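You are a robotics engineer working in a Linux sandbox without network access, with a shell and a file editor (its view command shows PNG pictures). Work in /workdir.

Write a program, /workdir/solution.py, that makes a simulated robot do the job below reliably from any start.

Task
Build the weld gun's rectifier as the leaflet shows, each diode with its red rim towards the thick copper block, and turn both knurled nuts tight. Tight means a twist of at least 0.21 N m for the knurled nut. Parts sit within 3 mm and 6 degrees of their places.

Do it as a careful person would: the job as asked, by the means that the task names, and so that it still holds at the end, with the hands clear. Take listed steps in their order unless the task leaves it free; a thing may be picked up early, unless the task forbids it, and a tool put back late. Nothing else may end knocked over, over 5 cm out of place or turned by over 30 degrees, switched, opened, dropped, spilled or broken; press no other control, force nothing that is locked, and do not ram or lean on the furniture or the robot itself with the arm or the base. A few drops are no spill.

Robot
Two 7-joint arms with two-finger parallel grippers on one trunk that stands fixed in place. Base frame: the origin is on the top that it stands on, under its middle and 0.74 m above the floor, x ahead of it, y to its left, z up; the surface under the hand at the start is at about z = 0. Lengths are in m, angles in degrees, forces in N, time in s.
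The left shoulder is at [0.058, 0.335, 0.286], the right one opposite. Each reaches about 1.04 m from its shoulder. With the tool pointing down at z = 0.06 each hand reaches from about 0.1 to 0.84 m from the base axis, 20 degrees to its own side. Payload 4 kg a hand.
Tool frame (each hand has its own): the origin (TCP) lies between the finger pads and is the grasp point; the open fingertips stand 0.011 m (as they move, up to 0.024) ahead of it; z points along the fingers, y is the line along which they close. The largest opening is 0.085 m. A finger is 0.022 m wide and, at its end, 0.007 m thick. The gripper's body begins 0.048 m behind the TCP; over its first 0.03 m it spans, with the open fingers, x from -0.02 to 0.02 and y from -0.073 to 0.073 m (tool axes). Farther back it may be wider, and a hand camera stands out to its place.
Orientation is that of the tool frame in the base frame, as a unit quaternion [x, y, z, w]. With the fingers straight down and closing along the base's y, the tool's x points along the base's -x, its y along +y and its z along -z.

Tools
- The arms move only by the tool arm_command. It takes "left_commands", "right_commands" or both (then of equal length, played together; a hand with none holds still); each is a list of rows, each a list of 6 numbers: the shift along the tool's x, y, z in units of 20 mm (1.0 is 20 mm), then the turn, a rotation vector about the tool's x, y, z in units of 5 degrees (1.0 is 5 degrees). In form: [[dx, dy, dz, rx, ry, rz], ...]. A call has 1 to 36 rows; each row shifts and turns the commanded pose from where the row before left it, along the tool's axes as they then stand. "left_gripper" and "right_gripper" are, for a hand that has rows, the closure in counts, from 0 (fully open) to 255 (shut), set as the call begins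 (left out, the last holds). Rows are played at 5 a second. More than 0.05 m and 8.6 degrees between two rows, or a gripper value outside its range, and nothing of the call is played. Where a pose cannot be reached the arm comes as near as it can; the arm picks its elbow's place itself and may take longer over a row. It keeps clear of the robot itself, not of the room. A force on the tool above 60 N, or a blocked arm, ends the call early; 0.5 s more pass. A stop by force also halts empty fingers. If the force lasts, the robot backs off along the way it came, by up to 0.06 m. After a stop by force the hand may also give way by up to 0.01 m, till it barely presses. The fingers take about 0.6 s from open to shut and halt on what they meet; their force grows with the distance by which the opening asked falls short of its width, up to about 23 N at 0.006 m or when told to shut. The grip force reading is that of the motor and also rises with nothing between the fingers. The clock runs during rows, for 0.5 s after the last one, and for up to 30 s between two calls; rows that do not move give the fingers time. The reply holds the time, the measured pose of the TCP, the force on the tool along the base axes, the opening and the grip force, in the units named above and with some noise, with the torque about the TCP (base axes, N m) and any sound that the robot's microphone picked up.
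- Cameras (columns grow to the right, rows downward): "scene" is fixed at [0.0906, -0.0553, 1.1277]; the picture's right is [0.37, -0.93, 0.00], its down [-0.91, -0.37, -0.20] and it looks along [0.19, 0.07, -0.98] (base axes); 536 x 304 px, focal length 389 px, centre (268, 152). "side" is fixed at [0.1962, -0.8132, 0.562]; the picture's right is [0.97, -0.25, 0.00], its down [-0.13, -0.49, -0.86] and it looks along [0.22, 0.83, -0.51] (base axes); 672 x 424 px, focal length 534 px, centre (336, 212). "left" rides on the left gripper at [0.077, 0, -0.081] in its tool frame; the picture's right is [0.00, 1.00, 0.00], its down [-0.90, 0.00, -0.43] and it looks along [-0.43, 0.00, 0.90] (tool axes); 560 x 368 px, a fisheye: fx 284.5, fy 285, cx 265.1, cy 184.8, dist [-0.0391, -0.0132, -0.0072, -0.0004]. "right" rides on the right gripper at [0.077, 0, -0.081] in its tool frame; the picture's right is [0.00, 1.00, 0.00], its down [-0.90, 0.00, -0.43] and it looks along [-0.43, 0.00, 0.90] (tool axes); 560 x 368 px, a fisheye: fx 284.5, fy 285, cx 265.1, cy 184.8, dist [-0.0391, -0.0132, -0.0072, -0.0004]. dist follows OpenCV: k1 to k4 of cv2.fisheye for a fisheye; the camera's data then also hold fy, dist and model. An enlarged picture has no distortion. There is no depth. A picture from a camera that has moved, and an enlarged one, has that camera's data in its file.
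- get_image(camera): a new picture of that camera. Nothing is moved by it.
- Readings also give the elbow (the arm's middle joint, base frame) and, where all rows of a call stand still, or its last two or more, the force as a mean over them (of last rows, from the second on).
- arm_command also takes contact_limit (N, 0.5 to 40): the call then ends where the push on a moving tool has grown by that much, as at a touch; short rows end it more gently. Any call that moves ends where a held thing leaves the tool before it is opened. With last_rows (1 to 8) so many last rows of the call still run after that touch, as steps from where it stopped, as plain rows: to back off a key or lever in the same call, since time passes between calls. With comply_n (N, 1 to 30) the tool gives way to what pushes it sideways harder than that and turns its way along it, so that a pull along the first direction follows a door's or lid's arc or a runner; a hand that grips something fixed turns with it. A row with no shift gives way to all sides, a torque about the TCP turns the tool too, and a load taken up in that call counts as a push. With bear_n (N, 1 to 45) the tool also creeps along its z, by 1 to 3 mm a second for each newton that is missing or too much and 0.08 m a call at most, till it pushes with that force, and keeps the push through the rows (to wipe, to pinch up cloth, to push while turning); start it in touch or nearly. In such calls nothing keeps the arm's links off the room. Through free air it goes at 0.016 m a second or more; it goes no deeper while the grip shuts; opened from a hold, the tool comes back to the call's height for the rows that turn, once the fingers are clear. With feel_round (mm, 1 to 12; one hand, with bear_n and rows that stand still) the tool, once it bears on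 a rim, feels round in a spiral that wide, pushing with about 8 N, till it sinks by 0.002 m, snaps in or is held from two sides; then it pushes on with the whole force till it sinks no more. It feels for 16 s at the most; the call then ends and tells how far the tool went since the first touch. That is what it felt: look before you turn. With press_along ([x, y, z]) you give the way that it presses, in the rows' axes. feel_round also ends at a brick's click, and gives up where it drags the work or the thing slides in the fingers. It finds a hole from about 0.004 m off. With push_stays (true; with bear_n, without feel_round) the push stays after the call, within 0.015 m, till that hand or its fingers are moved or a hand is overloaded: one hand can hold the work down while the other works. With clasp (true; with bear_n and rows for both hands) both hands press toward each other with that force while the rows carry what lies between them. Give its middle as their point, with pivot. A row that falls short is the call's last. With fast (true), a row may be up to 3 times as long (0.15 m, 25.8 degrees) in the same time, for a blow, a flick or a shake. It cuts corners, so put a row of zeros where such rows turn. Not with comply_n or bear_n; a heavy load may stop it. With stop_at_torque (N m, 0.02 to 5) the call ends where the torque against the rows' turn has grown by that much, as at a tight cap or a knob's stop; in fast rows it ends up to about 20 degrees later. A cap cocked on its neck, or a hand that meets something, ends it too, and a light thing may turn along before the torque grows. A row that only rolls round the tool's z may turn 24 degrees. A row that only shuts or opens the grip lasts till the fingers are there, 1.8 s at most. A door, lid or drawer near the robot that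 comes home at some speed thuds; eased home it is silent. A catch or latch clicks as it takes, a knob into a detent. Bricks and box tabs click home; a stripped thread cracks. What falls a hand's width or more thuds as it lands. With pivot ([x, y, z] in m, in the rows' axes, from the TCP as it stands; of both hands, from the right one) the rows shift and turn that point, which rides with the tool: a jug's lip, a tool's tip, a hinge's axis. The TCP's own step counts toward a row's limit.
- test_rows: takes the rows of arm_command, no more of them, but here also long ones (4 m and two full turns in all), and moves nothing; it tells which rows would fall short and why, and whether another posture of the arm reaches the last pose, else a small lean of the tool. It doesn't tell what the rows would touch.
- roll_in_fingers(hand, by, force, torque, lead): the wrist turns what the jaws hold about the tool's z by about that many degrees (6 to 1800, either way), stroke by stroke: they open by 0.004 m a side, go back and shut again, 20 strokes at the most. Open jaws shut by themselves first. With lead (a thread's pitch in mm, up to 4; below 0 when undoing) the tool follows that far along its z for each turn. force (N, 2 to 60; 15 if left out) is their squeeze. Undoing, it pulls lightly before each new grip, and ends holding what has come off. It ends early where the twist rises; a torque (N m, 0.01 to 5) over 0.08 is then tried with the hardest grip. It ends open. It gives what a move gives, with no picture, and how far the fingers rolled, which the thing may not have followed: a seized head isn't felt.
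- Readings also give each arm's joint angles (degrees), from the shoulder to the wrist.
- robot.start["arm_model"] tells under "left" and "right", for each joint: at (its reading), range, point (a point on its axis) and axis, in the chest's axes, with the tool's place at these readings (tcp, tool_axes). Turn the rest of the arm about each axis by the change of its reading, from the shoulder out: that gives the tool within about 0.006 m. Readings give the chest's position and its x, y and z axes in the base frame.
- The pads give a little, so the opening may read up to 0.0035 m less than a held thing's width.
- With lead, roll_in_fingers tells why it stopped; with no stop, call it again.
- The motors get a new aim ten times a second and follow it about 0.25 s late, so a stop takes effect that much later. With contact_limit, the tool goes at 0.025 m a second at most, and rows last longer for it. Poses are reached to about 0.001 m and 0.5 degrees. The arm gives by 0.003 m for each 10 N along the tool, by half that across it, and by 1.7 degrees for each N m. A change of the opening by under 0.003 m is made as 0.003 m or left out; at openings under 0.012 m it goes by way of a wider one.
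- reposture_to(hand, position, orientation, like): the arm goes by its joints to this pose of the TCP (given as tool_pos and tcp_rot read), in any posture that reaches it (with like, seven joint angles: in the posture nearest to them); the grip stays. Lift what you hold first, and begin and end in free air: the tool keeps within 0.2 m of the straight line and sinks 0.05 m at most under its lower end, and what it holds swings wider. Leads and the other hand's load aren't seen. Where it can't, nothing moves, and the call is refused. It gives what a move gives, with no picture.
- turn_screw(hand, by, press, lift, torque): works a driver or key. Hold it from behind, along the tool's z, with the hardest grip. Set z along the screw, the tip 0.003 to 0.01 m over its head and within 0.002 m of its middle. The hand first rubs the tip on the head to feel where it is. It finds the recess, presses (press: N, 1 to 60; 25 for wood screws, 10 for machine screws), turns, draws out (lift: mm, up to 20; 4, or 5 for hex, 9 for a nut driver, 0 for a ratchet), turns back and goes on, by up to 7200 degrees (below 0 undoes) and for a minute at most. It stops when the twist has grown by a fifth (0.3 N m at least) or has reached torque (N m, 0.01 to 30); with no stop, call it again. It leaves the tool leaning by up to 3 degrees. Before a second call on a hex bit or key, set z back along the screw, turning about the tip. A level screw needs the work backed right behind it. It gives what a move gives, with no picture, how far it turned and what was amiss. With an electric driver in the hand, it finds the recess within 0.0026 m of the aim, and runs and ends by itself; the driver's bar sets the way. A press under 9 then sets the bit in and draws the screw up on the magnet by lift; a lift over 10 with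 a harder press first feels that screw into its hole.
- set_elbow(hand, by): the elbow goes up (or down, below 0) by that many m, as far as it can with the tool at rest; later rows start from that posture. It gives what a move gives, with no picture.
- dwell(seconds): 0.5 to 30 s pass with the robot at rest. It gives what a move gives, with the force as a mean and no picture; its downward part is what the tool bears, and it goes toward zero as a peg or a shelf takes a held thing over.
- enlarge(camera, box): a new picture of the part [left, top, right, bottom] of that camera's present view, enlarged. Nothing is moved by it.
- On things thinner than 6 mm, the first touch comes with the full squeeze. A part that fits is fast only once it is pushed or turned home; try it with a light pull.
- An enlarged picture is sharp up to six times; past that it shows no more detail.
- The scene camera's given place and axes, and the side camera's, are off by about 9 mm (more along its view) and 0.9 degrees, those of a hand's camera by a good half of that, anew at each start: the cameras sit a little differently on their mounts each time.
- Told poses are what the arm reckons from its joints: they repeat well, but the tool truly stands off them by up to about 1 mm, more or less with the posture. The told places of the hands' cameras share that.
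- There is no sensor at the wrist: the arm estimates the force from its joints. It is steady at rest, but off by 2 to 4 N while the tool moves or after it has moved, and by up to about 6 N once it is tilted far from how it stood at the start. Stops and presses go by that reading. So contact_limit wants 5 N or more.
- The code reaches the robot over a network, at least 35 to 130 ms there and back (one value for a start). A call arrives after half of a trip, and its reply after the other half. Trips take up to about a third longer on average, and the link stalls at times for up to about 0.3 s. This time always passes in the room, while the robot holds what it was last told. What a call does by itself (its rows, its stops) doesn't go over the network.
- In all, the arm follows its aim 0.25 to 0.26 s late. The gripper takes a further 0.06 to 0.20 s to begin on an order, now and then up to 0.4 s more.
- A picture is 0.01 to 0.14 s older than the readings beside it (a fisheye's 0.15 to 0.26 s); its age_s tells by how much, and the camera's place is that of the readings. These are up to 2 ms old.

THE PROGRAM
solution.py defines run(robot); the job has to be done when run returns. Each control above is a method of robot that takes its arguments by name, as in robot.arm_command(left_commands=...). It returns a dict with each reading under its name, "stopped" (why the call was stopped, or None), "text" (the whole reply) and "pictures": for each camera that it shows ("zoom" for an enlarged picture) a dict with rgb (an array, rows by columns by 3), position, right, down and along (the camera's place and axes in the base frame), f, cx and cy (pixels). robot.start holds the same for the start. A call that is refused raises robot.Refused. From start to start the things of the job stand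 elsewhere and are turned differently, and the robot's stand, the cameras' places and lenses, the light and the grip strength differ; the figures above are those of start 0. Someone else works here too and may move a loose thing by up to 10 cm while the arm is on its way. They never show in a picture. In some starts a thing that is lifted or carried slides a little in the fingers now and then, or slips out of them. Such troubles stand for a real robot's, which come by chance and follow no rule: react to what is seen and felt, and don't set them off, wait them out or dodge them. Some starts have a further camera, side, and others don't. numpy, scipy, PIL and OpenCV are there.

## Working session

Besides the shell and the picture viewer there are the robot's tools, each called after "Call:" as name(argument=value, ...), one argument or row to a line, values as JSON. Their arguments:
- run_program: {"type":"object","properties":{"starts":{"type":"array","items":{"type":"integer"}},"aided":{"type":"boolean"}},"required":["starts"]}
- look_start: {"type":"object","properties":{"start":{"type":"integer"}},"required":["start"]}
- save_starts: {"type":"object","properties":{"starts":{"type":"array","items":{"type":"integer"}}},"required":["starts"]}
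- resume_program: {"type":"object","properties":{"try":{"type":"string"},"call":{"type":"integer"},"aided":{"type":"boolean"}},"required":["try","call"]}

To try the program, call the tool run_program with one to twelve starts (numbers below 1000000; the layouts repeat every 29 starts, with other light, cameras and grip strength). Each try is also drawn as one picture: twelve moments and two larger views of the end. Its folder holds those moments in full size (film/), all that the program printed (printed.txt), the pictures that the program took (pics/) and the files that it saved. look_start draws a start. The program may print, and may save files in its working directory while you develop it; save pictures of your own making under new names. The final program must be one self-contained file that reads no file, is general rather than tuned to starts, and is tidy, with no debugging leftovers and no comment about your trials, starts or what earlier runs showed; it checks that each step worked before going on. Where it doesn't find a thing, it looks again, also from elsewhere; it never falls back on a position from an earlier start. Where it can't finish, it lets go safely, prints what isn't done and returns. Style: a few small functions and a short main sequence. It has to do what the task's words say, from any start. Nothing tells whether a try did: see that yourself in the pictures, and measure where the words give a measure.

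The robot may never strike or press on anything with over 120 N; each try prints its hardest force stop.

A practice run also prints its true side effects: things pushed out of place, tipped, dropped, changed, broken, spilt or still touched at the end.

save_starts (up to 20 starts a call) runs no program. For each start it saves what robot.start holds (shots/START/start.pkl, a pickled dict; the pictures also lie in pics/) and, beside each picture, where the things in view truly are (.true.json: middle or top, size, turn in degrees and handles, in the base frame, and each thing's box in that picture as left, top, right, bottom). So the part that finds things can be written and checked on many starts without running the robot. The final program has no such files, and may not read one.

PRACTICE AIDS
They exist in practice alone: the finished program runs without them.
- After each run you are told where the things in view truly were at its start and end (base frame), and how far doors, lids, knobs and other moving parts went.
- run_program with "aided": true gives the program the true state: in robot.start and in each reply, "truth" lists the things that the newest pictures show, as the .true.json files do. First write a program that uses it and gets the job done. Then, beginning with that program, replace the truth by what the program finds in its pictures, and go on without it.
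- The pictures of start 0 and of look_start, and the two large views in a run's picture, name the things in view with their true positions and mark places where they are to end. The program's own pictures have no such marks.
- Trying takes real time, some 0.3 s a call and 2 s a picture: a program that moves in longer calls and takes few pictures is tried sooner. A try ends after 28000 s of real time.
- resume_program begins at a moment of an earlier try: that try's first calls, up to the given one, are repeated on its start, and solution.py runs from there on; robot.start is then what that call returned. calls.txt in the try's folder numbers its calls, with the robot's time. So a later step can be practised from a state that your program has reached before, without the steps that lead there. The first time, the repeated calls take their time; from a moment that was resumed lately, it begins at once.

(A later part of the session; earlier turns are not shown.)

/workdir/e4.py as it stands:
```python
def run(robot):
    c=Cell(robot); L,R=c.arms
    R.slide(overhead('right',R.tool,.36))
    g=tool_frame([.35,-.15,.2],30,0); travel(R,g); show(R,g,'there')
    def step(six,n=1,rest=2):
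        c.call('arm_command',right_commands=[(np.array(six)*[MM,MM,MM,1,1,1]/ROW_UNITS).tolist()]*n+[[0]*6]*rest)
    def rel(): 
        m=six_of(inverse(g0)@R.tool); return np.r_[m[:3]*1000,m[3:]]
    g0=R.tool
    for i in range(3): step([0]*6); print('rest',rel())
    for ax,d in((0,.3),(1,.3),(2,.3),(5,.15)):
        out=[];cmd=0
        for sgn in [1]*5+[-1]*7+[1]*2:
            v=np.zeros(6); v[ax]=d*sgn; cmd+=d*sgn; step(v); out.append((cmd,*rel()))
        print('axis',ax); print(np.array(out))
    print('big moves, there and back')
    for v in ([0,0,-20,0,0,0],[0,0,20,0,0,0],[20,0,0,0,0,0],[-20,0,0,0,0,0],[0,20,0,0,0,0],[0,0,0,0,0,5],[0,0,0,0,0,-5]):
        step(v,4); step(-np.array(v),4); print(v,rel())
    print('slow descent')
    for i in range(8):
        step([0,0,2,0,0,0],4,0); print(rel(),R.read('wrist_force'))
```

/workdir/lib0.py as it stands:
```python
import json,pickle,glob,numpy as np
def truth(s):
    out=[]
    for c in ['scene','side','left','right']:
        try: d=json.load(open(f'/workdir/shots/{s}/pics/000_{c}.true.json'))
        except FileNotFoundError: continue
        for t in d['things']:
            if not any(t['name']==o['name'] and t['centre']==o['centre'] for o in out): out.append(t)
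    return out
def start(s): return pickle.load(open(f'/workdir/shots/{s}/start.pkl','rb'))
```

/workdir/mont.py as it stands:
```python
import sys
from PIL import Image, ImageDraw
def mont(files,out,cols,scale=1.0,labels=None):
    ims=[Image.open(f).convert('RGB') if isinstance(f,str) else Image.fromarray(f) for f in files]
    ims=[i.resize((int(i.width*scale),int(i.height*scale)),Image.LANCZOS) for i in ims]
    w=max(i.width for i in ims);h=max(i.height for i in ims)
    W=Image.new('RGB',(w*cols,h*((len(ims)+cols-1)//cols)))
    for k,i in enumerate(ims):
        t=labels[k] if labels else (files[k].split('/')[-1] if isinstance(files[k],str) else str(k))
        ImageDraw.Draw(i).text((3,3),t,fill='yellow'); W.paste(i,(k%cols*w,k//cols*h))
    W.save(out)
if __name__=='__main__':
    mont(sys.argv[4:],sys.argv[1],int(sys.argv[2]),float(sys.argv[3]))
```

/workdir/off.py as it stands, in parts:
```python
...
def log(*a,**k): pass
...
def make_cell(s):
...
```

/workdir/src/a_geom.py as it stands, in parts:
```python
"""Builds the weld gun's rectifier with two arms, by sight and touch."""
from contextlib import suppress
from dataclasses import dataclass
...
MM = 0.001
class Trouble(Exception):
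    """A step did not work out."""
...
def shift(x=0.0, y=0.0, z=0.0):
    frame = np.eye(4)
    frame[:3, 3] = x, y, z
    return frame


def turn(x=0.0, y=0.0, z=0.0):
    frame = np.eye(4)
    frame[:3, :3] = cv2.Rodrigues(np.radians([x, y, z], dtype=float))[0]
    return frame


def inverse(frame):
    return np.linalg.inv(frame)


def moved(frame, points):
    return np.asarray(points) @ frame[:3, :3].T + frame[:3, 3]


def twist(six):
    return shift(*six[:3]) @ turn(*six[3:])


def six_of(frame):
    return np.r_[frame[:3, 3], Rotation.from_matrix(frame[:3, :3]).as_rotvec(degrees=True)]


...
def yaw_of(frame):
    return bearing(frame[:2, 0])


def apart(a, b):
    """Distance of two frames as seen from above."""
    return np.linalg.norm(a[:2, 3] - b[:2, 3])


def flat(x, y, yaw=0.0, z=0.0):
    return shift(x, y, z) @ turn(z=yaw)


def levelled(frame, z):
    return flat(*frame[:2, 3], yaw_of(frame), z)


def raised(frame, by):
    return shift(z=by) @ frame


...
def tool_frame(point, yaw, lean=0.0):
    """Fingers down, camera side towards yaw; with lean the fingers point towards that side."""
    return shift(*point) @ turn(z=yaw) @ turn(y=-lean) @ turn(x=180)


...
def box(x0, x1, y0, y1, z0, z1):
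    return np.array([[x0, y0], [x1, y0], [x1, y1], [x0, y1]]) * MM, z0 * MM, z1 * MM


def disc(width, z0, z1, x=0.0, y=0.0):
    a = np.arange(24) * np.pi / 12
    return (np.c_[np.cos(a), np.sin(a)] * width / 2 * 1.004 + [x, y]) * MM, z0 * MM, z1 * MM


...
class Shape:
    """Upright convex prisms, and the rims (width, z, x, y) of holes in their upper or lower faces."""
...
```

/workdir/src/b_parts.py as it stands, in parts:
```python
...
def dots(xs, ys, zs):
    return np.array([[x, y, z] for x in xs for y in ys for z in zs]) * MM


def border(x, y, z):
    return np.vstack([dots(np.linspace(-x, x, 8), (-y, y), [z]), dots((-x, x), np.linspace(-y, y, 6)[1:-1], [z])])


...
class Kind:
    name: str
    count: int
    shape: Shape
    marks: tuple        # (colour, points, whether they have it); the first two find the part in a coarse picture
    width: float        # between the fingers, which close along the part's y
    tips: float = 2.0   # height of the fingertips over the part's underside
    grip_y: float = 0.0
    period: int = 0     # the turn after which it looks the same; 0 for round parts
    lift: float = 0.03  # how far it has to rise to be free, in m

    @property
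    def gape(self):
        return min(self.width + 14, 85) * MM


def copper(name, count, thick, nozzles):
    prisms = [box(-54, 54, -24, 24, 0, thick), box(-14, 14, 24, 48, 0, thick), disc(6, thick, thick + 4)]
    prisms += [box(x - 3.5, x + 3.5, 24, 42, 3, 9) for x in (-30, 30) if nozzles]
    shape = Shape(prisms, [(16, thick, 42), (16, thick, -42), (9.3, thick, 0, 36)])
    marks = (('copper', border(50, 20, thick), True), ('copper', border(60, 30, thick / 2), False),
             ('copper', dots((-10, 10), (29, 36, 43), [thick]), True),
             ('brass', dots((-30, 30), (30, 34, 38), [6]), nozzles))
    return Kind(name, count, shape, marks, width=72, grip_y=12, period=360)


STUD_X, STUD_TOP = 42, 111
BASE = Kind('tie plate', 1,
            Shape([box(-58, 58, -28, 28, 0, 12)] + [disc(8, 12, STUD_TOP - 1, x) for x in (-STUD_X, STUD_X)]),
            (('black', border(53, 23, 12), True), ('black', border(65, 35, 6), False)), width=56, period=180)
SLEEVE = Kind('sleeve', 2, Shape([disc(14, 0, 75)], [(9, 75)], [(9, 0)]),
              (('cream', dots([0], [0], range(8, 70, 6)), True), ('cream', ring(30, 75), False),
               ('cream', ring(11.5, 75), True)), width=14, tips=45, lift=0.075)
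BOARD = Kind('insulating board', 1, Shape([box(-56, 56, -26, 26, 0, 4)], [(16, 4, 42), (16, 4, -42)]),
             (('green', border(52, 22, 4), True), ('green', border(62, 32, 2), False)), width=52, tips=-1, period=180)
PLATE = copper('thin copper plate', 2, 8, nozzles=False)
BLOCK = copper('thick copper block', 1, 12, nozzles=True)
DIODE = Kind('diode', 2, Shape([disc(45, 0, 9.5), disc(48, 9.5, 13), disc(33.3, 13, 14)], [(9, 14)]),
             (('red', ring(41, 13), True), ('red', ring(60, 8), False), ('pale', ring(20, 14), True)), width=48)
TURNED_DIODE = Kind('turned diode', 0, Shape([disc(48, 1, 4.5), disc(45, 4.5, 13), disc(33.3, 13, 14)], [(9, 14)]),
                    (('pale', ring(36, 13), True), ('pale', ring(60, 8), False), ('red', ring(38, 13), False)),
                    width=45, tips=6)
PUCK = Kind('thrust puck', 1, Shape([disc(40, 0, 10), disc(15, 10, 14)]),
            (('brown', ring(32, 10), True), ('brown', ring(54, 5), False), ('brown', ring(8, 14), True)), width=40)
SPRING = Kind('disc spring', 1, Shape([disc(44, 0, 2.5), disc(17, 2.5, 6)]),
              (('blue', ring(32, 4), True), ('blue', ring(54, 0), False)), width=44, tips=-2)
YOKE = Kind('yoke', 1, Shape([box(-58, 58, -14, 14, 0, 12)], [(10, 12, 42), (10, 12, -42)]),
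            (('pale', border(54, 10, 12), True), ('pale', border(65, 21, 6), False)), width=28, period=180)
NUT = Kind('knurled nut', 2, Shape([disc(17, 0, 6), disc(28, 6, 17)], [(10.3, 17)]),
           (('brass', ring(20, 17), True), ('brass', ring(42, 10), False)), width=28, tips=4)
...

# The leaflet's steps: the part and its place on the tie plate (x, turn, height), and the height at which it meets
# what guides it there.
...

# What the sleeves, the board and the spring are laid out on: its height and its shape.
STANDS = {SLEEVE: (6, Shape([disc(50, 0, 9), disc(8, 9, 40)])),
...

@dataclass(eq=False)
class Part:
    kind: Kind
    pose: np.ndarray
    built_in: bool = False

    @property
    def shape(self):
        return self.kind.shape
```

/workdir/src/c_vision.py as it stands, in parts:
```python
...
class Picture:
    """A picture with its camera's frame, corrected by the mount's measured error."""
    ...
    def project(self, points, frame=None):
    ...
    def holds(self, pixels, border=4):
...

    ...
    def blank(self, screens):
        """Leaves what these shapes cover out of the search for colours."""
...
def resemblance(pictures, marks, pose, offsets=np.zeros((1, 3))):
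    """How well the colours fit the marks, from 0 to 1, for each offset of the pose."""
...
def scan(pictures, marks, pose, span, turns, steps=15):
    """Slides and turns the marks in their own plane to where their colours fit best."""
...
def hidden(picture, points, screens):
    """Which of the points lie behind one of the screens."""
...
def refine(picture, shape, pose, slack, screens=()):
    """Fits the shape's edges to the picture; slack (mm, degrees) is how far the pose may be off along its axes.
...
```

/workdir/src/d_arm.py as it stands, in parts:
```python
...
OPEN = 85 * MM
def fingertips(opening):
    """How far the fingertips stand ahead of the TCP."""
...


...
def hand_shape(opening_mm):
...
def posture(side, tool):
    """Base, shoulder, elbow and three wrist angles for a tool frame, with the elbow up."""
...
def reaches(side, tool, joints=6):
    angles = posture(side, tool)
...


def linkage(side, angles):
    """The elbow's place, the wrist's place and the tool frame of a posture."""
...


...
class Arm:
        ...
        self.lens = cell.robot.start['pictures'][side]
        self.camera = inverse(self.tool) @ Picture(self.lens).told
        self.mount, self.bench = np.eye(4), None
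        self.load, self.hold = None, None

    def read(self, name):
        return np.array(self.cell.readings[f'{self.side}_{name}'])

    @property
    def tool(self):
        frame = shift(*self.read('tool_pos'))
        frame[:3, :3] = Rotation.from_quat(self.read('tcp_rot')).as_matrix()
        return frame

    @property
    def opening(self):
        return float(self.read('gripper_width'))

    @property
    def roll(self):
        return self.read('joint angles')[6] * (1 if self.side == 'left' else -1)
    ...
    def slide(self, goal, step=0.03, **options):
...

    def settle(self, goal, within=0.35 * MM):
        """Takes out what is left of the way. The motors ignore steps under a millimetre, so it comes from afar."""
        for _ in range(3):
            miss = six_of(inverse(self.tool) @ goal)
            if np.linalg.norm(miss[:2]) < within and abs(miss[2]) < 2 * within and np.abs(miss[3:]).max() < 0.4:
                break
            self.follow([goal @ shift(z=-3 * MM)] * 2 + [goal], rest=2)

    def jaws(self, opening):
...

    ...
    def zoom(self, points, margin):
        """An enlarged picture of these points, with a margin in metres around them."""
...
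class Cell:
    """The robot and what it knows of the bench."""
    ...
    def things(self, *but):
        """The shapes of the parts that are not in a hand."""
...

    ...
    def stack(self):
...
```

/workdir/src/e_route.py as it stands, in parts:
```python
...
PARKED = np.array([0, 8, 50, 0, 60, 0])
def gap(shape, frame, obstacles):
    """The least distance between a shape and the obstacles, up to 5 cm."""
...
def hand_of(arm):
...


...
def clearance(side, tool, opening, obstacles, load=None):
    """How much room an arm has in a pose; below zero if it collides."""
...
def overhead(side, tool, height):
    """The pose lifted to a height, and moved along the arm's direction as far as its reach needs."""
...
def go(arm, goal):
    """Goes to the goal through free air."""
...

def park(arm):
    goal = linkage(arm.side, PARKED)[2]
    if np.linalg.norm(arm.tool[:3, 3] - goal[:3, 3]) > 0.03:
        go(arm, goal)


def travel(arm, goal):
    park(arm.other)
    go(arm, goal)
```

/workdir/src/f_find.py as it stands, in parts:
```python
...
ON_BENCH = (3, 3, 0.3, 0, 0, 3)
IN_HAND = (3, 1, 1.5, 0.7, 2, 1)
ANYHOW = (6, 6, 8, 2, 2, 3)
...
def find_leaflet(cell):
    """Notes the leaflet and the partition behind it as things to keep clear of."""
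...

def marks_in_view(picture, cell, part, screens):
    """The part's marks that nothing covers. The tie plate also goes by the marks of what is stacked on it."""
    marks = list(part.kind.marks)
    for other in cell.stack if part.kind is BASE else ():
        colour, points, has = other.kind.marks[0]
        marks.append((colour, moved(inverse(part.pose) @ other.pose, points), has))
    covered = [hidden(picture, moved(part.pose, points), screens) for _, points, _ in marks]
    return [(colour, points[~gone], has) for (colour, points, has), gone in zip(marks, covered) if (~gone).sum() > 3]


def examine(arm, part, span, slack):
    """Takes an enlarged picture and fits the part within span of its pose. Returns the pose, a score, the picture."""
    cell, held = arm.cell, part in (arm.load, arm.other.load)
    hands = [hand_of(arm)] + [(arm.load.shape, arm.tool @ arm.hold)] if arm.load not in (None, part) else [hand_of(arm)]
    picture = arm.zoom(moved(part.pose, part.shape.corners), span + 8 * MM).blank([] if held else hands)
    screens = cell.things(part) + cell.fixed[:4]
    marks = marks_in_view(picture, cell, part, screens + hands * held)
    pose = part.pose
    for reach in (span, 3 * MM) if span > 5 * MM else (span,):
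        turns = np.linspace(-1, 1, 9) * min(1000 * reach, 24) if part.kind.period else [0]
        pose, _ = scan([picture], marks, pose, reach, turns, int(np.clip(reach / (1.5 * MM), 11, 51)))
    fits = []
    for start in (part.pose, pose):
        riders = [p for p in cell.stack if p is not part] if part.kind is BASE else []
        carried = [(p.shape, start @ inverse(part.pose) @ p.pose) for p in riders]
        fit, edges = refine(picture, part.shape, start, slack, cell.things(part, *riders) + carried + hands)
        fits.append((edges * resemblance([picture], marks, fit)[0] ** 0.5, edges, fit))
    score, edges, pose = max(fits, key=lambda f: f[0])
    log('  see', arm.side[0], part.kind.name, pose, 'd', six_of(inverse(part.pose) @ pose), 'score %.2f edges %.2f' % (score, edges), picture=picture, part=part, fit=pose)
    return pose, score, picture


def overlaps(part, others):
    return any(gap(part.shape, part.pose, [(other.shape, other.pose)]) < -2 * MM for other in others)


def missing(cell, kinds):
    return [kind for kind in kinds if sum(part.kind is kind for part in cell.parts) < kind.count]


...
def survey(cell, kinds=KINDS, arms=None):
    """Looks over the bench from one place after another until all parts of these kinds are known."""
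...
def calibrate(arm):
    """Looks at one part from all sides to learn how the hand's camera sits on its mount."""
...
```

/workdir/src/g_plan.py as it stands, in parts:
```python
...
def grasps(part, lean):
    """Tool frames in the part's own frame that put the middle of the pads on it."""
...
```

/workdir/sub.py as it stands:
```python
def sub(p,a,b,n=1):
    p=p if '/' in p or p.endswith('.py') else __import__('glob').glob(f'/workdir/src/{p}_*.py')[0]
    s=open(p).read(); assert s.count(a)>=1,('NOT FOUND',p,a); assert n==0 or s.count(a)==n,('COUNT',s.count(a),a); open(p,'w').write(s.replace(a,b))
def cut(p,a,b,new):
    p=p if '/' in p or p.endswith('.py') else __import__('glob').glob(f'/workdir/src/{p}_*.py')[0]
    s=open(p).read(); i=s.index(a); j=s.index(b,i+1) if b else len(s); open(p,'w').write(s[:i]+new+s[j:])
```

```bash
cd /workdir && python3 - <<'E'
exec(open('/workdir/off.py').read())
studs=Shape([disc(8,12,111,x) for x in (-42,42)])
p=Part(BASE,shift(0,0,0))
print('tips',BASE.tips)
for lean in (-16,-12,-8,-4,0,4):
    g=grasps(p,lean)[0]
    print(lean,[round(1000*gap(hand_shape(56),shift(dx*MM,0,.002)@g,[(studs,np.eye(4))]),1) for dx in range(-15,21,5)])
E
```

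```text
tips 2.0
-16 [np.float64(1.5), np.float64(1.4), np.float64(-3.4), np.float64(-7.8), np.float64(-11.5), np.float64(-15.6), np.float64(-19.8), np.float64(-20.0)]
-12 [np.float64(3.6), np.float64(4.6), np.float64(3.3), np.float64(-1.6), np.float64(-6.5), np.float64(-10.5), np.float64(-14.7), np.float64(-19.4)]
-8 [np.float64(0.8), np.float64(1.5), np.float64(2.2), np.float64(2.9), np.float64(0.1), np.float64(-4.9), np.float64(-9.9), np.float64(-13.9)]
-4 [np.float64(-1.3), np.float64(-1.5), np.float64(-1.4), np.float64(-1.0), np.float64(-0.7), np.float64(0.2), np.float64(-3.4), np.float64(-8.4)]
0 [np.float64(3.0), np.float64(-0.0), np.float64(-4.6), np.float64(-4.6), np.float64(-4.6), np.float64(-4.6), np.float64(-1.0), np.float64(-2.0)]
4 [np.float64(-3.4), np.float64(1.5), np.float64(1.4), np.float64(-3.6), np.float64(-7.2), np.float64(-7.4), np.float64(-7.4), np.float64(-2.5)]
```

```bash
cd /workdir && python3 - <<'E'
from lib0 import *
m=start(0)['arm_model']
for side in ('left','right'):
    d=m[side]
    js=d['joints'] if 'joints' in d else d
    print(side,[j['range'] for j in js] if isinstance(js,list) else {k:(v if k=='range' else '..') for k,v in js.items()})
E
```

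```text
left {'at': '..', 'range': [[-175.0, 175.0], [-126.0, 126.0], [-175.0, 175.0], [2.0, 145.0], [-175.0, 175.0], [-117.0, 117.0], [-175.0, 175.0]], 'point': '..', 'axis': '..', 'slides': '..', 'tcp': '..', 'tool_axes': '..'}
right {'at': '..', 'range': [[-175.0, 175.0], [-126.0, 126.0], [-175.0, 175.0], [2.0, 145.0], [-175.0, 175.0], [-117.0, 117.0], [-175.0, 175.0]], 'point': '..', 'axis': '..', 'slides': '..', 'tcp': '..', 'tool_axes': '..'}
```

```bash
cd /workdir && python3 - <<'E'
from sub import *
sub('b',"""    grip_y: float = 0.0
""","""    grip: tuple = (0, 0)
    yaws: tuple = (0,)  # the turns of the hand with which it can be held, besides those that its period gives
""")
sub('b',"width=72, grip_y=12, period=360)","width=72, grip=(0, 12), yaws=(0, 180), period=360)")
cut('b',"STUD_X, STUD_TOP = 42","SLEEVE = Kind","""STUD_X, STUD_TOP = 42, 111
TIE = [box(-58, 58, -28, 28, 0, 12)] + [disc(8, 12, STUD_TOP - 1, x) for x in (-STUD_X, STUD_X)]
SLEEVED_TIE = Shape(TIE + [disc(14, 12, 87, x) for x in (-STUD_X, STUD_X)])
BASE = Kind('tie plate', 1, Shape(TIE), (('black', border(53, 23, 12), True), ('black', border(65, 35, 6), False)),
            width=8, tips=70, grip=(STUD_X, 0), yaws=(90, 270), period=180, lift=0.012)
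""")
cut('b',"# The leaflet's steps","# What the sleeves,","""TURNED_OVER = {DIODE: TURNED_DIODE, TURNED_DIODE: DIODE}

# The leaflet's steps: each part, its place on the tie plate, and the height at which it meets what guides it there.
Step = namedtuple('Step', 'kind place gate')
STEPS = [Step(kind, flat(x * MM, 0, yaw, z * MM), gate * MM) for kind, x, yaw, z, gate in (
    (SLEEVE, -STUD_X, 0, 12, STUD_TOP), (SLEEVE, STUD_X, 0, 12, STUD_TOP), (BOARD, 0, 0, 12, 87), (PLATE, 0, 0, 16, 87),
    (DIODE, 0, 0, 24, 28), (BLOCK, 0, 180, 38, 87), (TURNED_DIODE, 0, 0, 50, 54), (PLATE, 0, 0, 64, 87),
    (PUCK, 0, 0, 72, 76), (SPRING, 0, 0, 82, 86), (YOKE, 0, 0, 88, STUD_TOP),
    (NUT, -STUD_X, 0, 100, STUD_TOP), (NUT, STUD_X, 0, 100, STUD_TOP))]

""")
sub('a',"from contextlib","from collections import namedtuple\nfrom contextlib")
cut('b',"@dataclass(eq=False)\nclass Part",None,"""class Part:
    def __init__(self, kind, pose):
        self.kind, self.shape, self.pose, self.built_in = kind, kind.shape, pose, False
""")
cut('f',"def marks_in_view","def overlaps",'''def marks_in_view(picture, cell, part, screens):
    """The part's marks that nothing covers. The tie plate also goes by the marks of what is stacked on it."""
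    marks = list(part.kind.marks)
    for other in cell.stack if part.kind is BASE else ():
        colour, points, has = other.kind.marks[0]
        marks.append((colour, moved(inverse(part.pose) @ other.pose, points), has))
    covered = [hidden(picture, moved(part.pose, points), screens) for _, points, _ in marks]
    return [(colour, points[~gone], has) for (colour, points, has), gone in zip(marks, covered) if (~gone).sum() > 3]


def examine(arm, part, span, slack):
    """Takes an enlarged picture and fits the part within span of its pose. Returns the pose, a score, the picture."""
    cell, held = arm.cell, part in (arm.load, arm.other.load)
    hands = [hand_of(arm), hand_of(arm.other)] + [(arm.load.shape, arm.tool @ arm.hold) for _ in [0] if arm.load not in (None, part)]
    picture = arm.zoom(moved(part.pose, part.shape.corners), span + 8 * MM).blank([] if held else hands)
    marks = marks_in_view(picture, cell, part, cell.things(part) + cell.fixed[:4] + hands * held)
    pose = part.pose
    for reach in (span, 3 * MM) if span > 5 * MM else (span,):
        turns = np.linspace(-1, 1, 9) * min(1000 * reach, 24) if part.kind.period else [0]
        pose, _ = scan([picture], marks, pose, reach, turns, int(np.clip(reach / (1.5 * MM), 11, 51)))
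    riders, fits = cell.stack if part.kind is BASE else [], []
    for start in (part.pose, pose):
        carried = [(p.shape, start @ inverse(part.pose) @ p.pose) for p in riders if p.kind is not SLEEVE]
        fit, edges = refine(picture, part.shape, start, slack, cell.things(part, *riders) + carried + hands)
        fits.append((edges * (1 if held or riders else resemblance([picture], marks, fit)[0] ** 0.5), edges, fit))
    score, edges, pose = max(fits, key=first)
    log('  see', arm.side[0], part.kind.name, pose, 'd', six_of(inverse(part.pose) @ pose), 'score %.2f edges %.2f' % (score, edges), picture=picture, part=part, fit=pose)
    return pose, score, picture


''')
sub('f',"""    return [kind for kind in kinds if sum(part.kind is kind for part in cell.parts) < kind.count]""",
"""    return [kind for kind in kinds
            if sum(part.kind in (kind, TURNED_OVER.get(kind)) for part in cell.parts) < kind.count]""")
sub('d',"""    def read(self, name):""","""    @property
    def gripping(self):
        return self.load is not None and -5 * MM < self.opening - self.load.kind.width * MM < 4 * MM

    def read(self, name):""")
sub('d',"""    def settle(self""","""    def feel(self, goal, step=MM):
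        \"\"\"Goes towards the goal until it touches something. Returns whether it did.\"\"\"
        return bool(self.slide(goal, step, contact_limit=7))

    def settle(self""")
E
cat > src/g_plan.py <<'E'


# ---------------------------------------------------------------- choosing a hand and a grasp

PAD = dots(range(-11, 12), [0], range(-30, 1))
LEAST_ROOM, AMPLE_ROOM = 1.5 * MM, 12 * MM
OVER_STUDS = (STUD_TOP + 14) * MM
Pick = namedtuple('Pick', 'merit arm part pose grasp')


def grasps(part, lean):
    """Tool frames in the part's own frame that put the middle of the pads on it."""
    kind = part.kind
    tips = max(kind.tips * MM, 1.2 * MM - part.pose[2, 3])
    tilted = tool_frame([0, 0, 0], 0, lean)
    pad = moved(tilted @ shift(z=fingertips(kind.width * MM)), PAD)
    up = tips - pad[:, 2].min()
    along = pad[pad[:, 2] + up < part.shape.height, 0].mean()
    return [flat(*np.multiply(kind.grip, MM), yaw) @ shift(-along, 0, up) @ tilted for yaw in kind.yaws]


def alike(kind, pose):
    return [pose @ turn(z=angle) for angle in range(0, 360, kind.period or 15)]


def merit(arm, part, tools):
    """The room that the opened hand has in the first pose, less a little for a far-turned wrist; -1 out of reach."""
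    if not all(reaches(arm.side, tool) for tool in tools):
        return -1.0
    room = clearance(arm.side, tools[0], part.kind.gape, arm.cell.obstacles(part))
    return min(room, AMPLE_ROOM) * (1 - abs(posture(arm.side, tools[0])[5]) / 600)


def best_pick(arm, part, grasp):
    """Of the poses in which the part looks the same, the one for which this grasp works best."""
    def rate(tool):
        return merit(arm, part, [tool, raised(tool, part.kind.lift), tool @ shift(z=-0.08)])
    return max((Pick(rate(pose @ grasp), arm, part, pose, grasp) for pose in alike(part.kind, part.pose)), key=first)


def best_place(arm, part, grasp, place):
    """The same for putting it down: the merit and the pose."""
    def rate(tool):
        return merit(arm, part, [raised(tool, 4 * MM), raised(tool, OVER_STUDS - place[2, 3] if place[2, 3] else 0.03)])
    return max(((rate(pose @ grasp), pose) for pose in alike(part.kind, place)), key=first)


def choose_pick(cell, parts, leans, then):
    """The least leaning way to take one of the parts for which then(pick) tells a merit too, or None."""
    for lean in leans:
        picks = [best_pick(arm, part, grasp) for part in parts for arm in cell.arms
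                 for side in {lean, -lean} for grasp in grasps(part, side)]
        rated = [(pick.merit + after - 2 * MM * is_parked(pick.arm), pick) for pick in picks
                 if pick.merit > LEAST_ROOM and (after := then(pick)) > LEAST_ROOM]
        if rated:
            return max(rated, key=first)[1]
    return None


def place_of(cell, step):
    return cell.base.pose @ step.place


def serves(arm, step, base_pose):
    """How well the hand can do that step when it points straight down."""
    part = Part(step.kind, base_pose @ step.place)
    return max(best_place(arm, part, grasp, part.pose)[0] for grasp in grasps(part, 0))


def direct_pick(cell, parts, step):
    """A pick that takes one of the parts to its place, or else to the other hand for turning over."""
    def to_place(pick):
        return best_place(pick.arm, pick.part, pick.grasp, place_of(cell, step))[0]

    def to_other_hand(pick):
        return 2 * LEAST_ROOM + max(0.0, serves(pick.arm.other, step, cell.base.pose))

    ready = [part for part in parts if part.kind is step.kind]
    if ready:
        return choose_pick(cell, ready, (0,) if step.kind is NUT else (0, 10, 20), to_place)
    return choose_pick(cell, parts, (0,), to_other_hand)


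def free_spots(cell, part):
    """Places on the bench with room for the part, from the middle between the arms outwards."""
    spots = sorted(dots(range(200, 621, 40), range(-280, 281, 40), [0]), key=lambda p: np.hypot(p[0] - 0.4, p[1]))
    obstacles = cell.obstacles(part)
    for spot in spots:
        for yaw in range(0, max(part.kind.period, 1), 45):
            if gap(part.shape, flat(*spot[:2], yaw), obstacles) > 0.025:
                yield flat(*spot[:2], yaw)
E
cat > src/h_handle.py <<'E'


# ---------------------------------------------------------------- picking up and putting down

def forget(cell, part):
    cell.parts.remove(part)
    for arm in cell.arms:
        arm.load = None if arm.load is part else arm.load


def move_part(cell, part, pose):
    """Notes the part's new pose; the stack goes with the tie plate."""
    for rider in cell.stack if part.kind is BASE else ():
        rider.pose = pose @ inverse(part.pose) @ rider.pose
    part.pose = pose


def locate(arm, part, span, slack=ON_BENCH):
    """Measures where a standing part is. Returns whether it was seen."""
    pose, score, _ = examine(arm, part, span, slack)
    if score > 0.4:
        move_part(arm.cell, part, levelled(pose, part.pose[2, 3]))
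    return score > 0.4


def check_hold(arm):
    """Measures how the load sits in the fingers."""
    part = arm.load
    if not arm.gripping:
        raise Trouble(f'the {part.kind.name} is not in the fingers')
    part.pose = arm.tool @ arm.hold
    pose, score, _ = examine(arm, part, 6 * MM, IN_HAND)
    if score < 0.35:
        raise Trouble(f'the {part.kind.name} has shifted in the fingers')
    arm.hold = inverse(arm.tool) @ pose


def grip(arm, part, grasp):
    """Feels its way from just above onto the part, and shuts the fingers."""
    arm.settle(part.pose @ grasp @ shift(z=-0.025), within=0.6 * MM)
    arm.feel(part.pose @ grasp, 3 * MM)
    if np.linalg.norm((arm.tool - part.pose @ grasp)[:3, 3]) > 2.5 * MM:
        raise Trouble(f'something is in the way of the {part.kind.name}')
    arm.jaws(0)
    hold = inverse(arm.tool) @ part.pose
    arm.load, arm.hold = part, shift(y=inverse(grasp)[1, 3] - hold[1, 3]) @ hold
    log(' grip', arm.side[0], part.kind.name, arm.opening * 1000, arm.read('wrist_force'))
    if not arm.gripping:
        raise Trouble(f'the fingers did not close on the {part.kind.name}')


def pick_up(pick):
    _, arm, part, part.pose, grasp = pick
    cell = arm.cell
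    arm.jaws(part.kind.gape)
    travel(arm, part.pose @ grasp @ shift(z=-0.08))
    for span in (15 * MM, 4 * MM):
        if not locate(arm, part, span):
            forget(cell, part)
            raise Trouble(f'the {part.kind.name} is not where it was')
        arm.slide(part.pose @ grasp @ shift(z=-0.04), 0.01)
    grip(arm, part, grasp)
    if arm.slide(raised(arm.tool, part.kind.lift), 0.006):
        raise Trouble(f'the {part.kind.name} did not come up')
    if part.kind is not BASE:
        check_hold(arm)


def lower(arm, pose):
    """Lowers the load, the last millimetres slowly, till it touches. Returns how far it stays above the pose."""
    tool = pose @ inverse(arm.hold)
    if arm.tool[2, 3] - tool[2, 3] < 8 * MM or not arm.feel(raised(tool, 5 * MM), 4 * MM):
        arm.feel(raised(tool, -4 * MM))
    log(' low', arm.side[0], arm.tool @ arm.hold, arm.read('wrist_force'))
    return arm.tool[2, 3] - tool[2, 3]


def let_go(arm, pose):
    """Opens the fingers, notes the part at that pose and draws the hand back."""
    part, arm.load = arm.load, None
    arm.jaws(part.kind.gape)
    part.pose = pose
    arm.slide(arm.tool @ shift(z=-0.06), 0.012)
    return part


def put_aside(arm, suits):
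    """Puts the load down on a free spot for which suits(part) holds."""
    part, grasp = arm.load, inverse(arm.hold)
    for spot in free_spots(arm.cell, part):
        room, spot = best_place(arm, part, grasp, spot)
        if room > AMPLE_ROOM / 2 and suits(Part(part.kind, spot)):
            travel(arm, raised(spot, 0.04) @ grasp)
            if lower(arm, spot) < 5 * MM:
                let_go(arm, spot)
                return
            arm.slide(raised(spot, 0.04) @ grasp)
    raise Trouble(f'there is no room to put the {part.kind.name} down')


def hand_over(giver):
    """Passes a diode to the other hand, which takes it from the other face. Returns that hand."""
    cell, taker, part = giver.cell, giver.other, giver.load
    side = np.sign(giver.shoulder[1])
    travel(giver, tool_frame([0.4, 0, 0.46], -90 * side, 90))
    check_hold(giver)
    over = shift(z=part.shape.height) @ turn(x=180) @ turn(z=90)
    part.kind = TURNED_OVER[part.kind]
    part.shape, giver.hold = part.kind.shape, giver.hold @ over
    grasp, = grasps(part, 0)
    part.pose = min((giver.tool @ giver.hold @ turn(z=angle) for angle in (0, 180)),
                    key=lambda pose: abs(posture(taker.side, pose @ grasp)[5]))
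    taker.jaws(part.kind.gape)
    go(taker, part.pose @ grasp @ shift(z=-0.08))
    for slack in (ANYHOW, (2, 2, 2, 1, 1, 0)):
        pose, score, _ = examine(taker, part, 4 * MM, slack)
        if score < 0.35:
            raise Trouble('the diode was not seen in the other hand')
        part.pose = shift(*(pose - part.pose)[:3, 3]) @ part.pose
        taker.slide(part.pose @ grasp @ shift(z=-0.04), 0.01)
    grip(taker, part, grasp)
    giver.load = None
    giver.jaws(OPEN)
    giver.slide(giver.tool @ shift(z=-0.07), 0.012)
    check_hold(taker)
    return taker


# ---------------------------------------------------------------- building the stack

NEAR = (1.5, 1.5, 1, 0, 0, 0.5)
SEARCH = [(0, 0), (0, 0), (1, 0), (-1, 0), (0, 1), (0, -1), (1, 1), (-1, -1), (1, -1), (-1, 1)]


def view_base(arm, tool):
    """Measures the tie plate from high above the tool's pose, looking past the load."""
    base = arm.cell.base
    for span in (15 * MM, 110 * MM, 15 * MM):
        view = tool_frame([*base.pose[:2, 3], 0.26], yaw_of(tool)) @ shift(-0.073)
        travel(arm, overhead(arm.side, view, 0))
        if locate(arm, base, span) and span < 0.1:
            return
    raise Trouble('the tie plate is not where it was')


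def line_up(arm, step):
    """Brings the load just above its guide. Returns its place, in the tie plate's frame."""
    cell, part = arm.cell, arm.load
    base = cell.base
    place = inverse(base.pose) @ best_place(arm, part, inverse(arm.hold), place_of(cell, step))[1]
    view_base(arm, base.pose @ place @ inverse(arm.hold))
    if step.gate < step.place[2, 3] + 5 * MM:
        below = cell.stack[-1]
        if not locate(arm, below, 3 * MM):
            raise Trouble(f'the {below.kind.name} is not in its place')
        place[:2, 3] = (inverse(base.pose) @ below.pose)[:2, 3]
    check_hold(arm)
    go(arm, raised(base.pose @ place, OVER_STUDS - place[2, 3]) @ inverse(arm.hold))
    check_hold(arm)
    arm.settle(raised(base.pose @ place, OVER_STUDS - place[2, 3]) @ inverse(arm.hold), within=0.7 * MM)
    if arm.feel(raised(base.pose @ place, step.gate + 5 * MM - place[2, 3]) @ inverse(arm.hold), 3 * MM):
        raise Trouble(f'the {part.kind.name} caught on a stud')
    return place


def seat(arm, step):
    """Lowers the load over its guide; where it catches, it lifts it and tries close by. Returns where it sits."""
    base, place = arm.cell.base, line_up(arm, step)
    travel_down = step.gate - place[2, 3]
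    for dx, dy in SEARCH:
        check_hold(arm)
        if step.kind is not YOKE:
            locate(arm, base, 2 * MM, NEAR)
        pose = base.pose @ place @ shift(dx * MM, dy * MM)
        arm.settle(raised(pose, travel_down + 4 * MM) @ inverse(arm.hold))
        caught = arm.feel(raised(pose, max(travel_down - 6 * MM, -4 * MM)) @ inverse(arm.hold))
        left = (arm.tool @ arm.hold)[2, 3] - pose[2, 3] if caught else lower(arm, pose)
        log(' seat', step.kind.name, caught, left * 1000, arm.tool @ arm.hold, arm.read('wrist_force'))
        if left < min(0.55 * travel_down, 4 * MM) or step.kind is NUT:
            return base.pose @ place
        arm.slide(raised(pose, travel_down + 5 * MM) @ inverse(arm.hold), 6 * MM)
    raise Trouble(f'the {step.kind.name} does not go down to its place')


def fit(arm, step):
    """Builds the load in and looks whether it sits."""
    cell = arm.cell
    pose = seat(arm, step)
    if step.kind is NUT:
        turn_nut(arm, 0.06)
    part = let_go(arm, pose)
    arm.slide(raised(arm.tool, max(0.0, 0.15 - arm.tool[2, 3])))
    if not locate(arm, part, 3 * MM, (2, 2, 1, 0, 0, 2)) or apart(part.pose, place_of(cell, step)) > 3 * MM:
        log('NOT IN PLACE', part.kind.name)
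    part.built_in = True
    if sum(p.kind is SLEEVE for p in cell.stack) == 2:
        cell.base.shape = SLEEVED_TIE


def turn_nut(arm, torque):
    for _ in range(4):
        reply = arm.cell.robot.roll_in_fingers(hand=arm.side, by=1800, torque=torque, lead=1.25)
        arm.cell.readings.update(reply)
        log('ROLL', reply['stopped'], reply['text'][:600], arm.tool)
        if reply['stopped']:
            return


def advance(cell, step):
    """Does the next thing that the step needs: find, pick up, turn over, put aside or fit. Tells whether it is done."""
    kinds = step.kind, TURNED_OVER.get(step.kind)
    arm = next((arm for arm in cell.arms if arm.load), None)
    if arm is None:
        survey(cell)
        parts = [part for part in cell.parts if part.kind in kinds and not part.built_in]
        pick = direct_pick(cell, parts, step) or choose_pick(cell, parts, (0, 15, 30, 45, 55), lambda _: AMPLE_ROOM)
        if pick is None:
            raise Trouble(f'no {step.kind.name} was found within reach')
        log('PICK', step.kind.name, pick.arm.side, pick.pose @ pick.grasp, pick.merit)
        pick_up(pick)
        return False
    upright = arm.hold[2, 2] < -0.99
    if arm.load.kind is not step.kind and upright:
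        hand_over(arm)
    elif (arm.load.kind is step.kind and (upright or step.kind is not NUT)
          and best_place(arm, arm.load, inverse(arm.hold), place_of(cell, step))[0] > LEAST_ROOM):
        fit(arm, step)
        return True
    else:
        put_aside(arm, lambda part: direct_pick(cell, [part], step))
    return False


def recover(cell):
    for arm in cell.arms:
        if arm.load and not arm.gripping:
            forget(cell, arm.load)
            arm.jaws(arm.opening + 0.014)
        if arm.tool[2, 3] < 0.17:
            arm.slide(raised(arm.tool, 0.17 - arm.tool[2, 3]), 0.01)


def run(robot):
    cell = Cell(robot)
    for arm in cell.arms:
        arm.slide(overhead(arm.side, arm.tool, 0.36))
    find_leaflet(cell)
    for arm in cell.arms[::-1]:
        calibrate(arm)
    cell.parts, cell.stands = [], []
    for step in STEPS:
        for _ in range(10):
            try:
                if advance(cell, step):
                    break
            except Trouble as trouble:
                log('TROUBLE', trouble)
                raise
E
python3 - <<'E'
from sub import *
cut('e',"def park(arm)","def travel",'''def is_parked(arm):
    return np.linalg.norm(arm.tool[:3, 3] - linkage(arm.side, PARKED)[2][:3, 3]) < 0.03


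def park(arm):
    if not is_parked(arm):
        go(arm, linkage(arm.side, PARKED)[2])


''')
exec(open('/workdir/off.py').read())
import time
for s in range(29):
    c=make_cell(s); t0=time.time(); out=[]
    for step in STEPS:
        parts=[p for p in c.parts if p.kind in (step.kind,TURNED_OVER.get(step.kind)) and not p.built_in]
        d=direct_pick(c,parts,step); pick=d or choose_pick(c,parts,(0,15,30,45,55),lambda _:AMPLE_ROOM)
        if pick:
            lean=round(np.degrees(np.arcsin(pick.grasp[:2,2]@pick.grasp[:2,0]/np.linalg.norm(pick.grasp[:2,0]))))
            out.append(('' if d else '*')+pick.arm.side[0]+(str(lean) if lean else '')+('!%d'%(pick.merit*1000) if pick.merit<.005 else '')); p=pick.part
        else: out.append('NONE:'+step.kind.name); p=parts[0]
        p.kind=step.kind; p.shape=p.kind.shape; p.pose=place_of(c,step); p.built_in=True
    print(s,' '.join(out),'%.0fs'%(time.time()-t0))
E
```

```text
0 r r r l r r r l l r r l l 2s
1 r r r r r NONE:thick copper block l r-20 l r r l r 3s
2 r r r l r l r l l l r l l 3s
3 r r r l r l r r10 l r l l r 2s
4 r r r *r15 l l l NONE:thin copper plate l l r r r 3s
5 r r r l l r r r l l l l l 2s
6 r-10 r l *r r r r l-20 l r r l l 3s
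7 r r l l r r r r r20 l10 *r55 r *r30 2s
8 r r l l l l *l-15 NONE:thin copper plate r l r l r 2s
9 l-10 l-10 l10 *l l *r-15 r *r l l r-20 *r l 3s
10 r l r r r *l15 l r r l10 r *r15 *l30 2s
11 l r r r l l r r l l *r-45!2 l r 3s
12 r r r r l r r r10 l l l r r 4s
13 l l l l l l r l l l l *r *l15 1s
14 l l10 *r15 l r r l NONE:thin copper plate r l l r r 3s
15 l r r l l r r l-10 l!4 l l l r!3 3s
16 r r r r r r l l-20 r r r r *l 2s
17 l r r r l l r NONE:thin copper plate l l l10 r l 3s
18 r r r r l l r r20 l r l r l 3s
19 r r r l r r r!3 l l-10 l r-10 r l 3s
20 r r l r r r r NONE:thin copper plate l r l l r 3s
21 r r r r r r l l-10 l l r r *l 2s
22 r r r r r r *r45 r r l10 NONE:yoke r *r30 2s
23 r r r l r l r r-10!1 r!4 r l r r 3s
24 r r r l r r l r!2 r r l l l 2s
25 l-10 l-10 l l l l-10 r *r15!4 l l l l l 3s
26 r r l l l l *r15 l!4 r l r!2 l l 2s
27 r r10 r r-10 r r l l10 r l10 *r55 *l30 *l30 2s
28 r10 r r r r NONE:thick copper block *l15 r r l20 NONE:yoke r r 3s
```

```bash
cd /workdir && cat > t2.py <<'E'
exec(open('/workdir/off.py').read())
from mont import mont
ims=[];labs=[]
for s,kind in ((1,BLOCK),(4,PLATE),(8,PLATE),(14,PLATE),(17,PLATE),(20,PLATE),(22,YOKE),(28,BLOCK),(28,YOKE),(11,YOKE),(23,PLATE),(24,PLATE)):
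    c=make_cell(s)
    rows=[(max(best_pick(a,p,g).merit for a in c.arms for l in (0,15,-15,30,-30,45,-45,55) for g in grasps(p,l)),p) for p in c.parts if p.kind is kind]
    m,p=min(rows,key=first)
    print(s,kind.name,p.pose[:2,3],round(yaw_of(p.pose)),round(m*1000,1),[round(np.linalg.norm(p.pose[:2,3]-a.shoulder[:2]),2) for a in c.arms])
    im=np.full((400,400,3),60,np.uint8); o=p.pose[:2,3]
    for sh,fr in c.obstacles():
        for outline,z0,z1 in sh.prisms:
            P=moved(fr,[[*q,z] for q in outline for z in (z0,z1)])[:,:2]-o
            cv2.polylines(im,[cv2.convexHull((np.c_[-P[:,1],-P[:,0]]*700+200).astype(np.int32))],True,(255,255,0) if sh is p.shape and fr is p.pose else (200,200,200))
    ims.append(im); labs.append(f'{s} {kind.name}')
mont(ims,'tmp/m.png',4,.8,labs)
E
python3 t2.py
```

```text
1 thick copper block [0.236 0.09 ] -18 11.8 [np.float64(0.3), np.float64(0.46)]
4 thin copper plate [0.247 0.236] -84 -3.7 [np.float64(0.21), np.float64(0.6)]
8 thin copper plate [0.307 0.278] -58 -2.6 [np.float64(0.25), np.float64(0.66)]
14 thin copper plate [0.968 0.036] -61 -1000.0 [np.float64(0.95), np.float64(0.98)]
17 thin copper plate [0.312 0.102] 89 -7.6 [np.float64(0.34), np.float64(0.5)]
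20 thin copper plate [0.233 0.404] 174 -5.7 [np.float64(0.19), np.float64(0.75)]
22 yoke [ 0.849 -0.291] -95 -1000.0 [np.float64(1.0), np.float64(0.79)]
28 thick copper block [ 0.822 -0.144] -111 3.8 [np.float64(0.9), np.float64(0.78)]
28 yoke [0.94  0.065] 110 -1000.0 [np.float64(0.92), np.float64(0.96)]
11 yoke [ 0.402 -0.074] -1 2.5 [np.float64(0.53), np.float64(0.43)]
23 thin copper plate [0.34  0.249] 175 9.6 [np.float64(0.29), np.float64(0.64)]
24 thin copper plate [0.169 0.155] 85 5.8 [np.float64(0.21), np.float64(0.5)]
```

View /workdir/tmp/m.png

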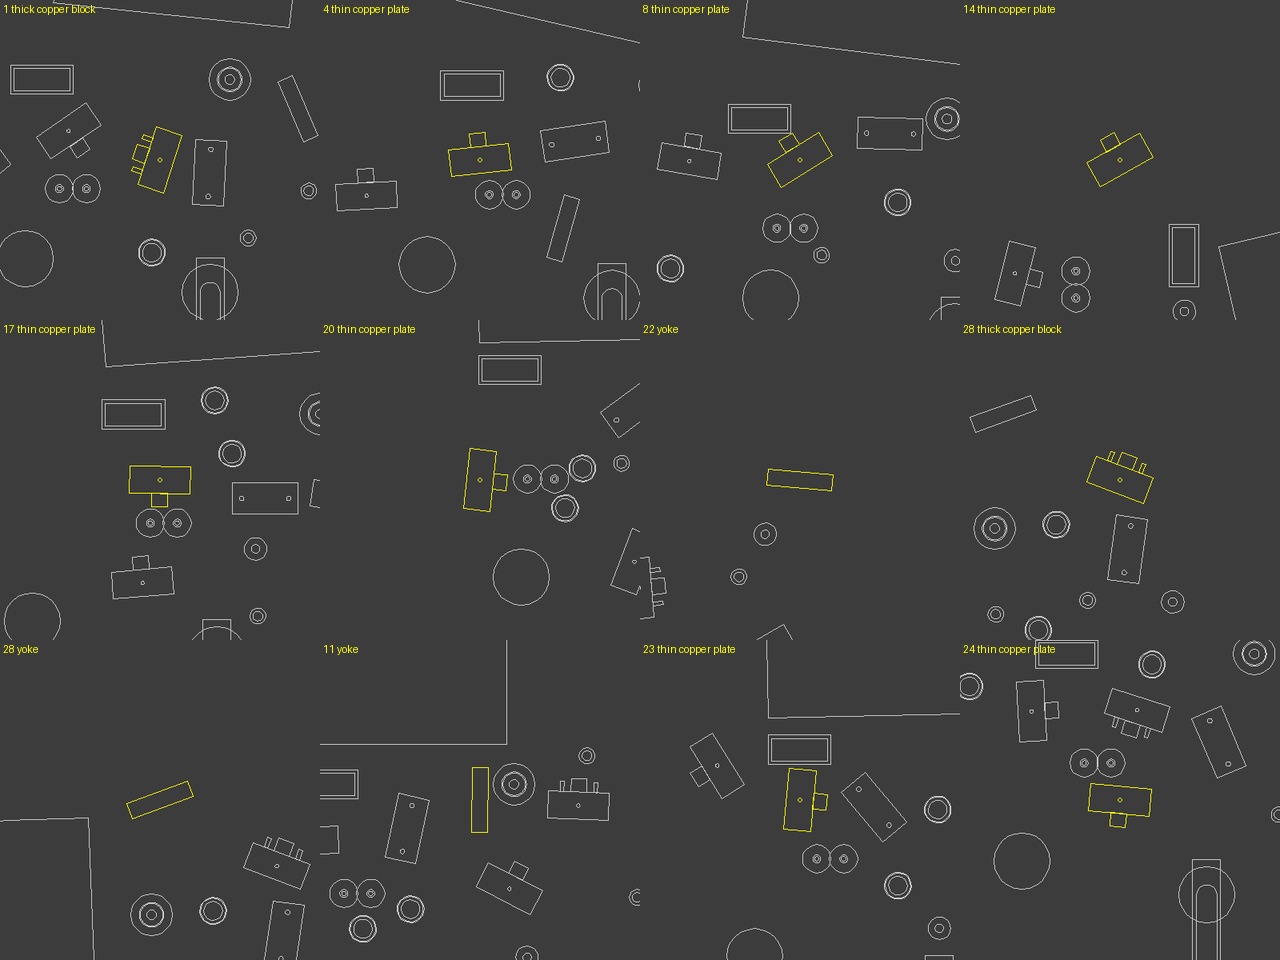

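```bash
cd /workdir && cat > t3.py <<'E'
exec(open('/workdir/off.py').read())
from mont import mont
import json
from PIL import Image
def load(f,mount=np.eye(4)):
    d=json.load(open(f[:-4]+'.json')); d['rgb']=np.array(Image.open(f).convert('RGB')); return Picture(d,mount),d
if __name__=='__main__':
  L=pickle.load(open('runs/006_start0/log.pkl','rb')) if 0 else None
  fs=sorted(glob.glob('runs/011_start0/pics/*zoom.png'))
  M=twist([.57e-3,3.6e-3,-3.54e-3,-.16,-.57,-.4]); ims=[]
  for n,c,z in ((43,(.236,.195),.006),(40,(.43,-.085),.008),(33,(.43,.25),.006)):
    p,d=load(fs[n-1],M)
    g=np.mgrid[-.07:.07:420j,-.07:.07:420j].transpose(1,2,0); P=np.dstack([c[0]-g[...,0],c[1]-g[...,1],np.full((420,420),z)])
    im=cv2.remap(d['rgb'],p.project(P).astype(np.float32),None,cv2.INTER_LINEAR); im=(255*(im/255)**.6).astype(np.uint8)
    for k in range(0,420,30): im[k,::4]=(255,255,0); im[::4,k]=(255,255,0)
    ims.append(im)
  mont(ims,'tmp/m.png',3,1.0)
E
python3 t3.py
```

```text
(no output)
```

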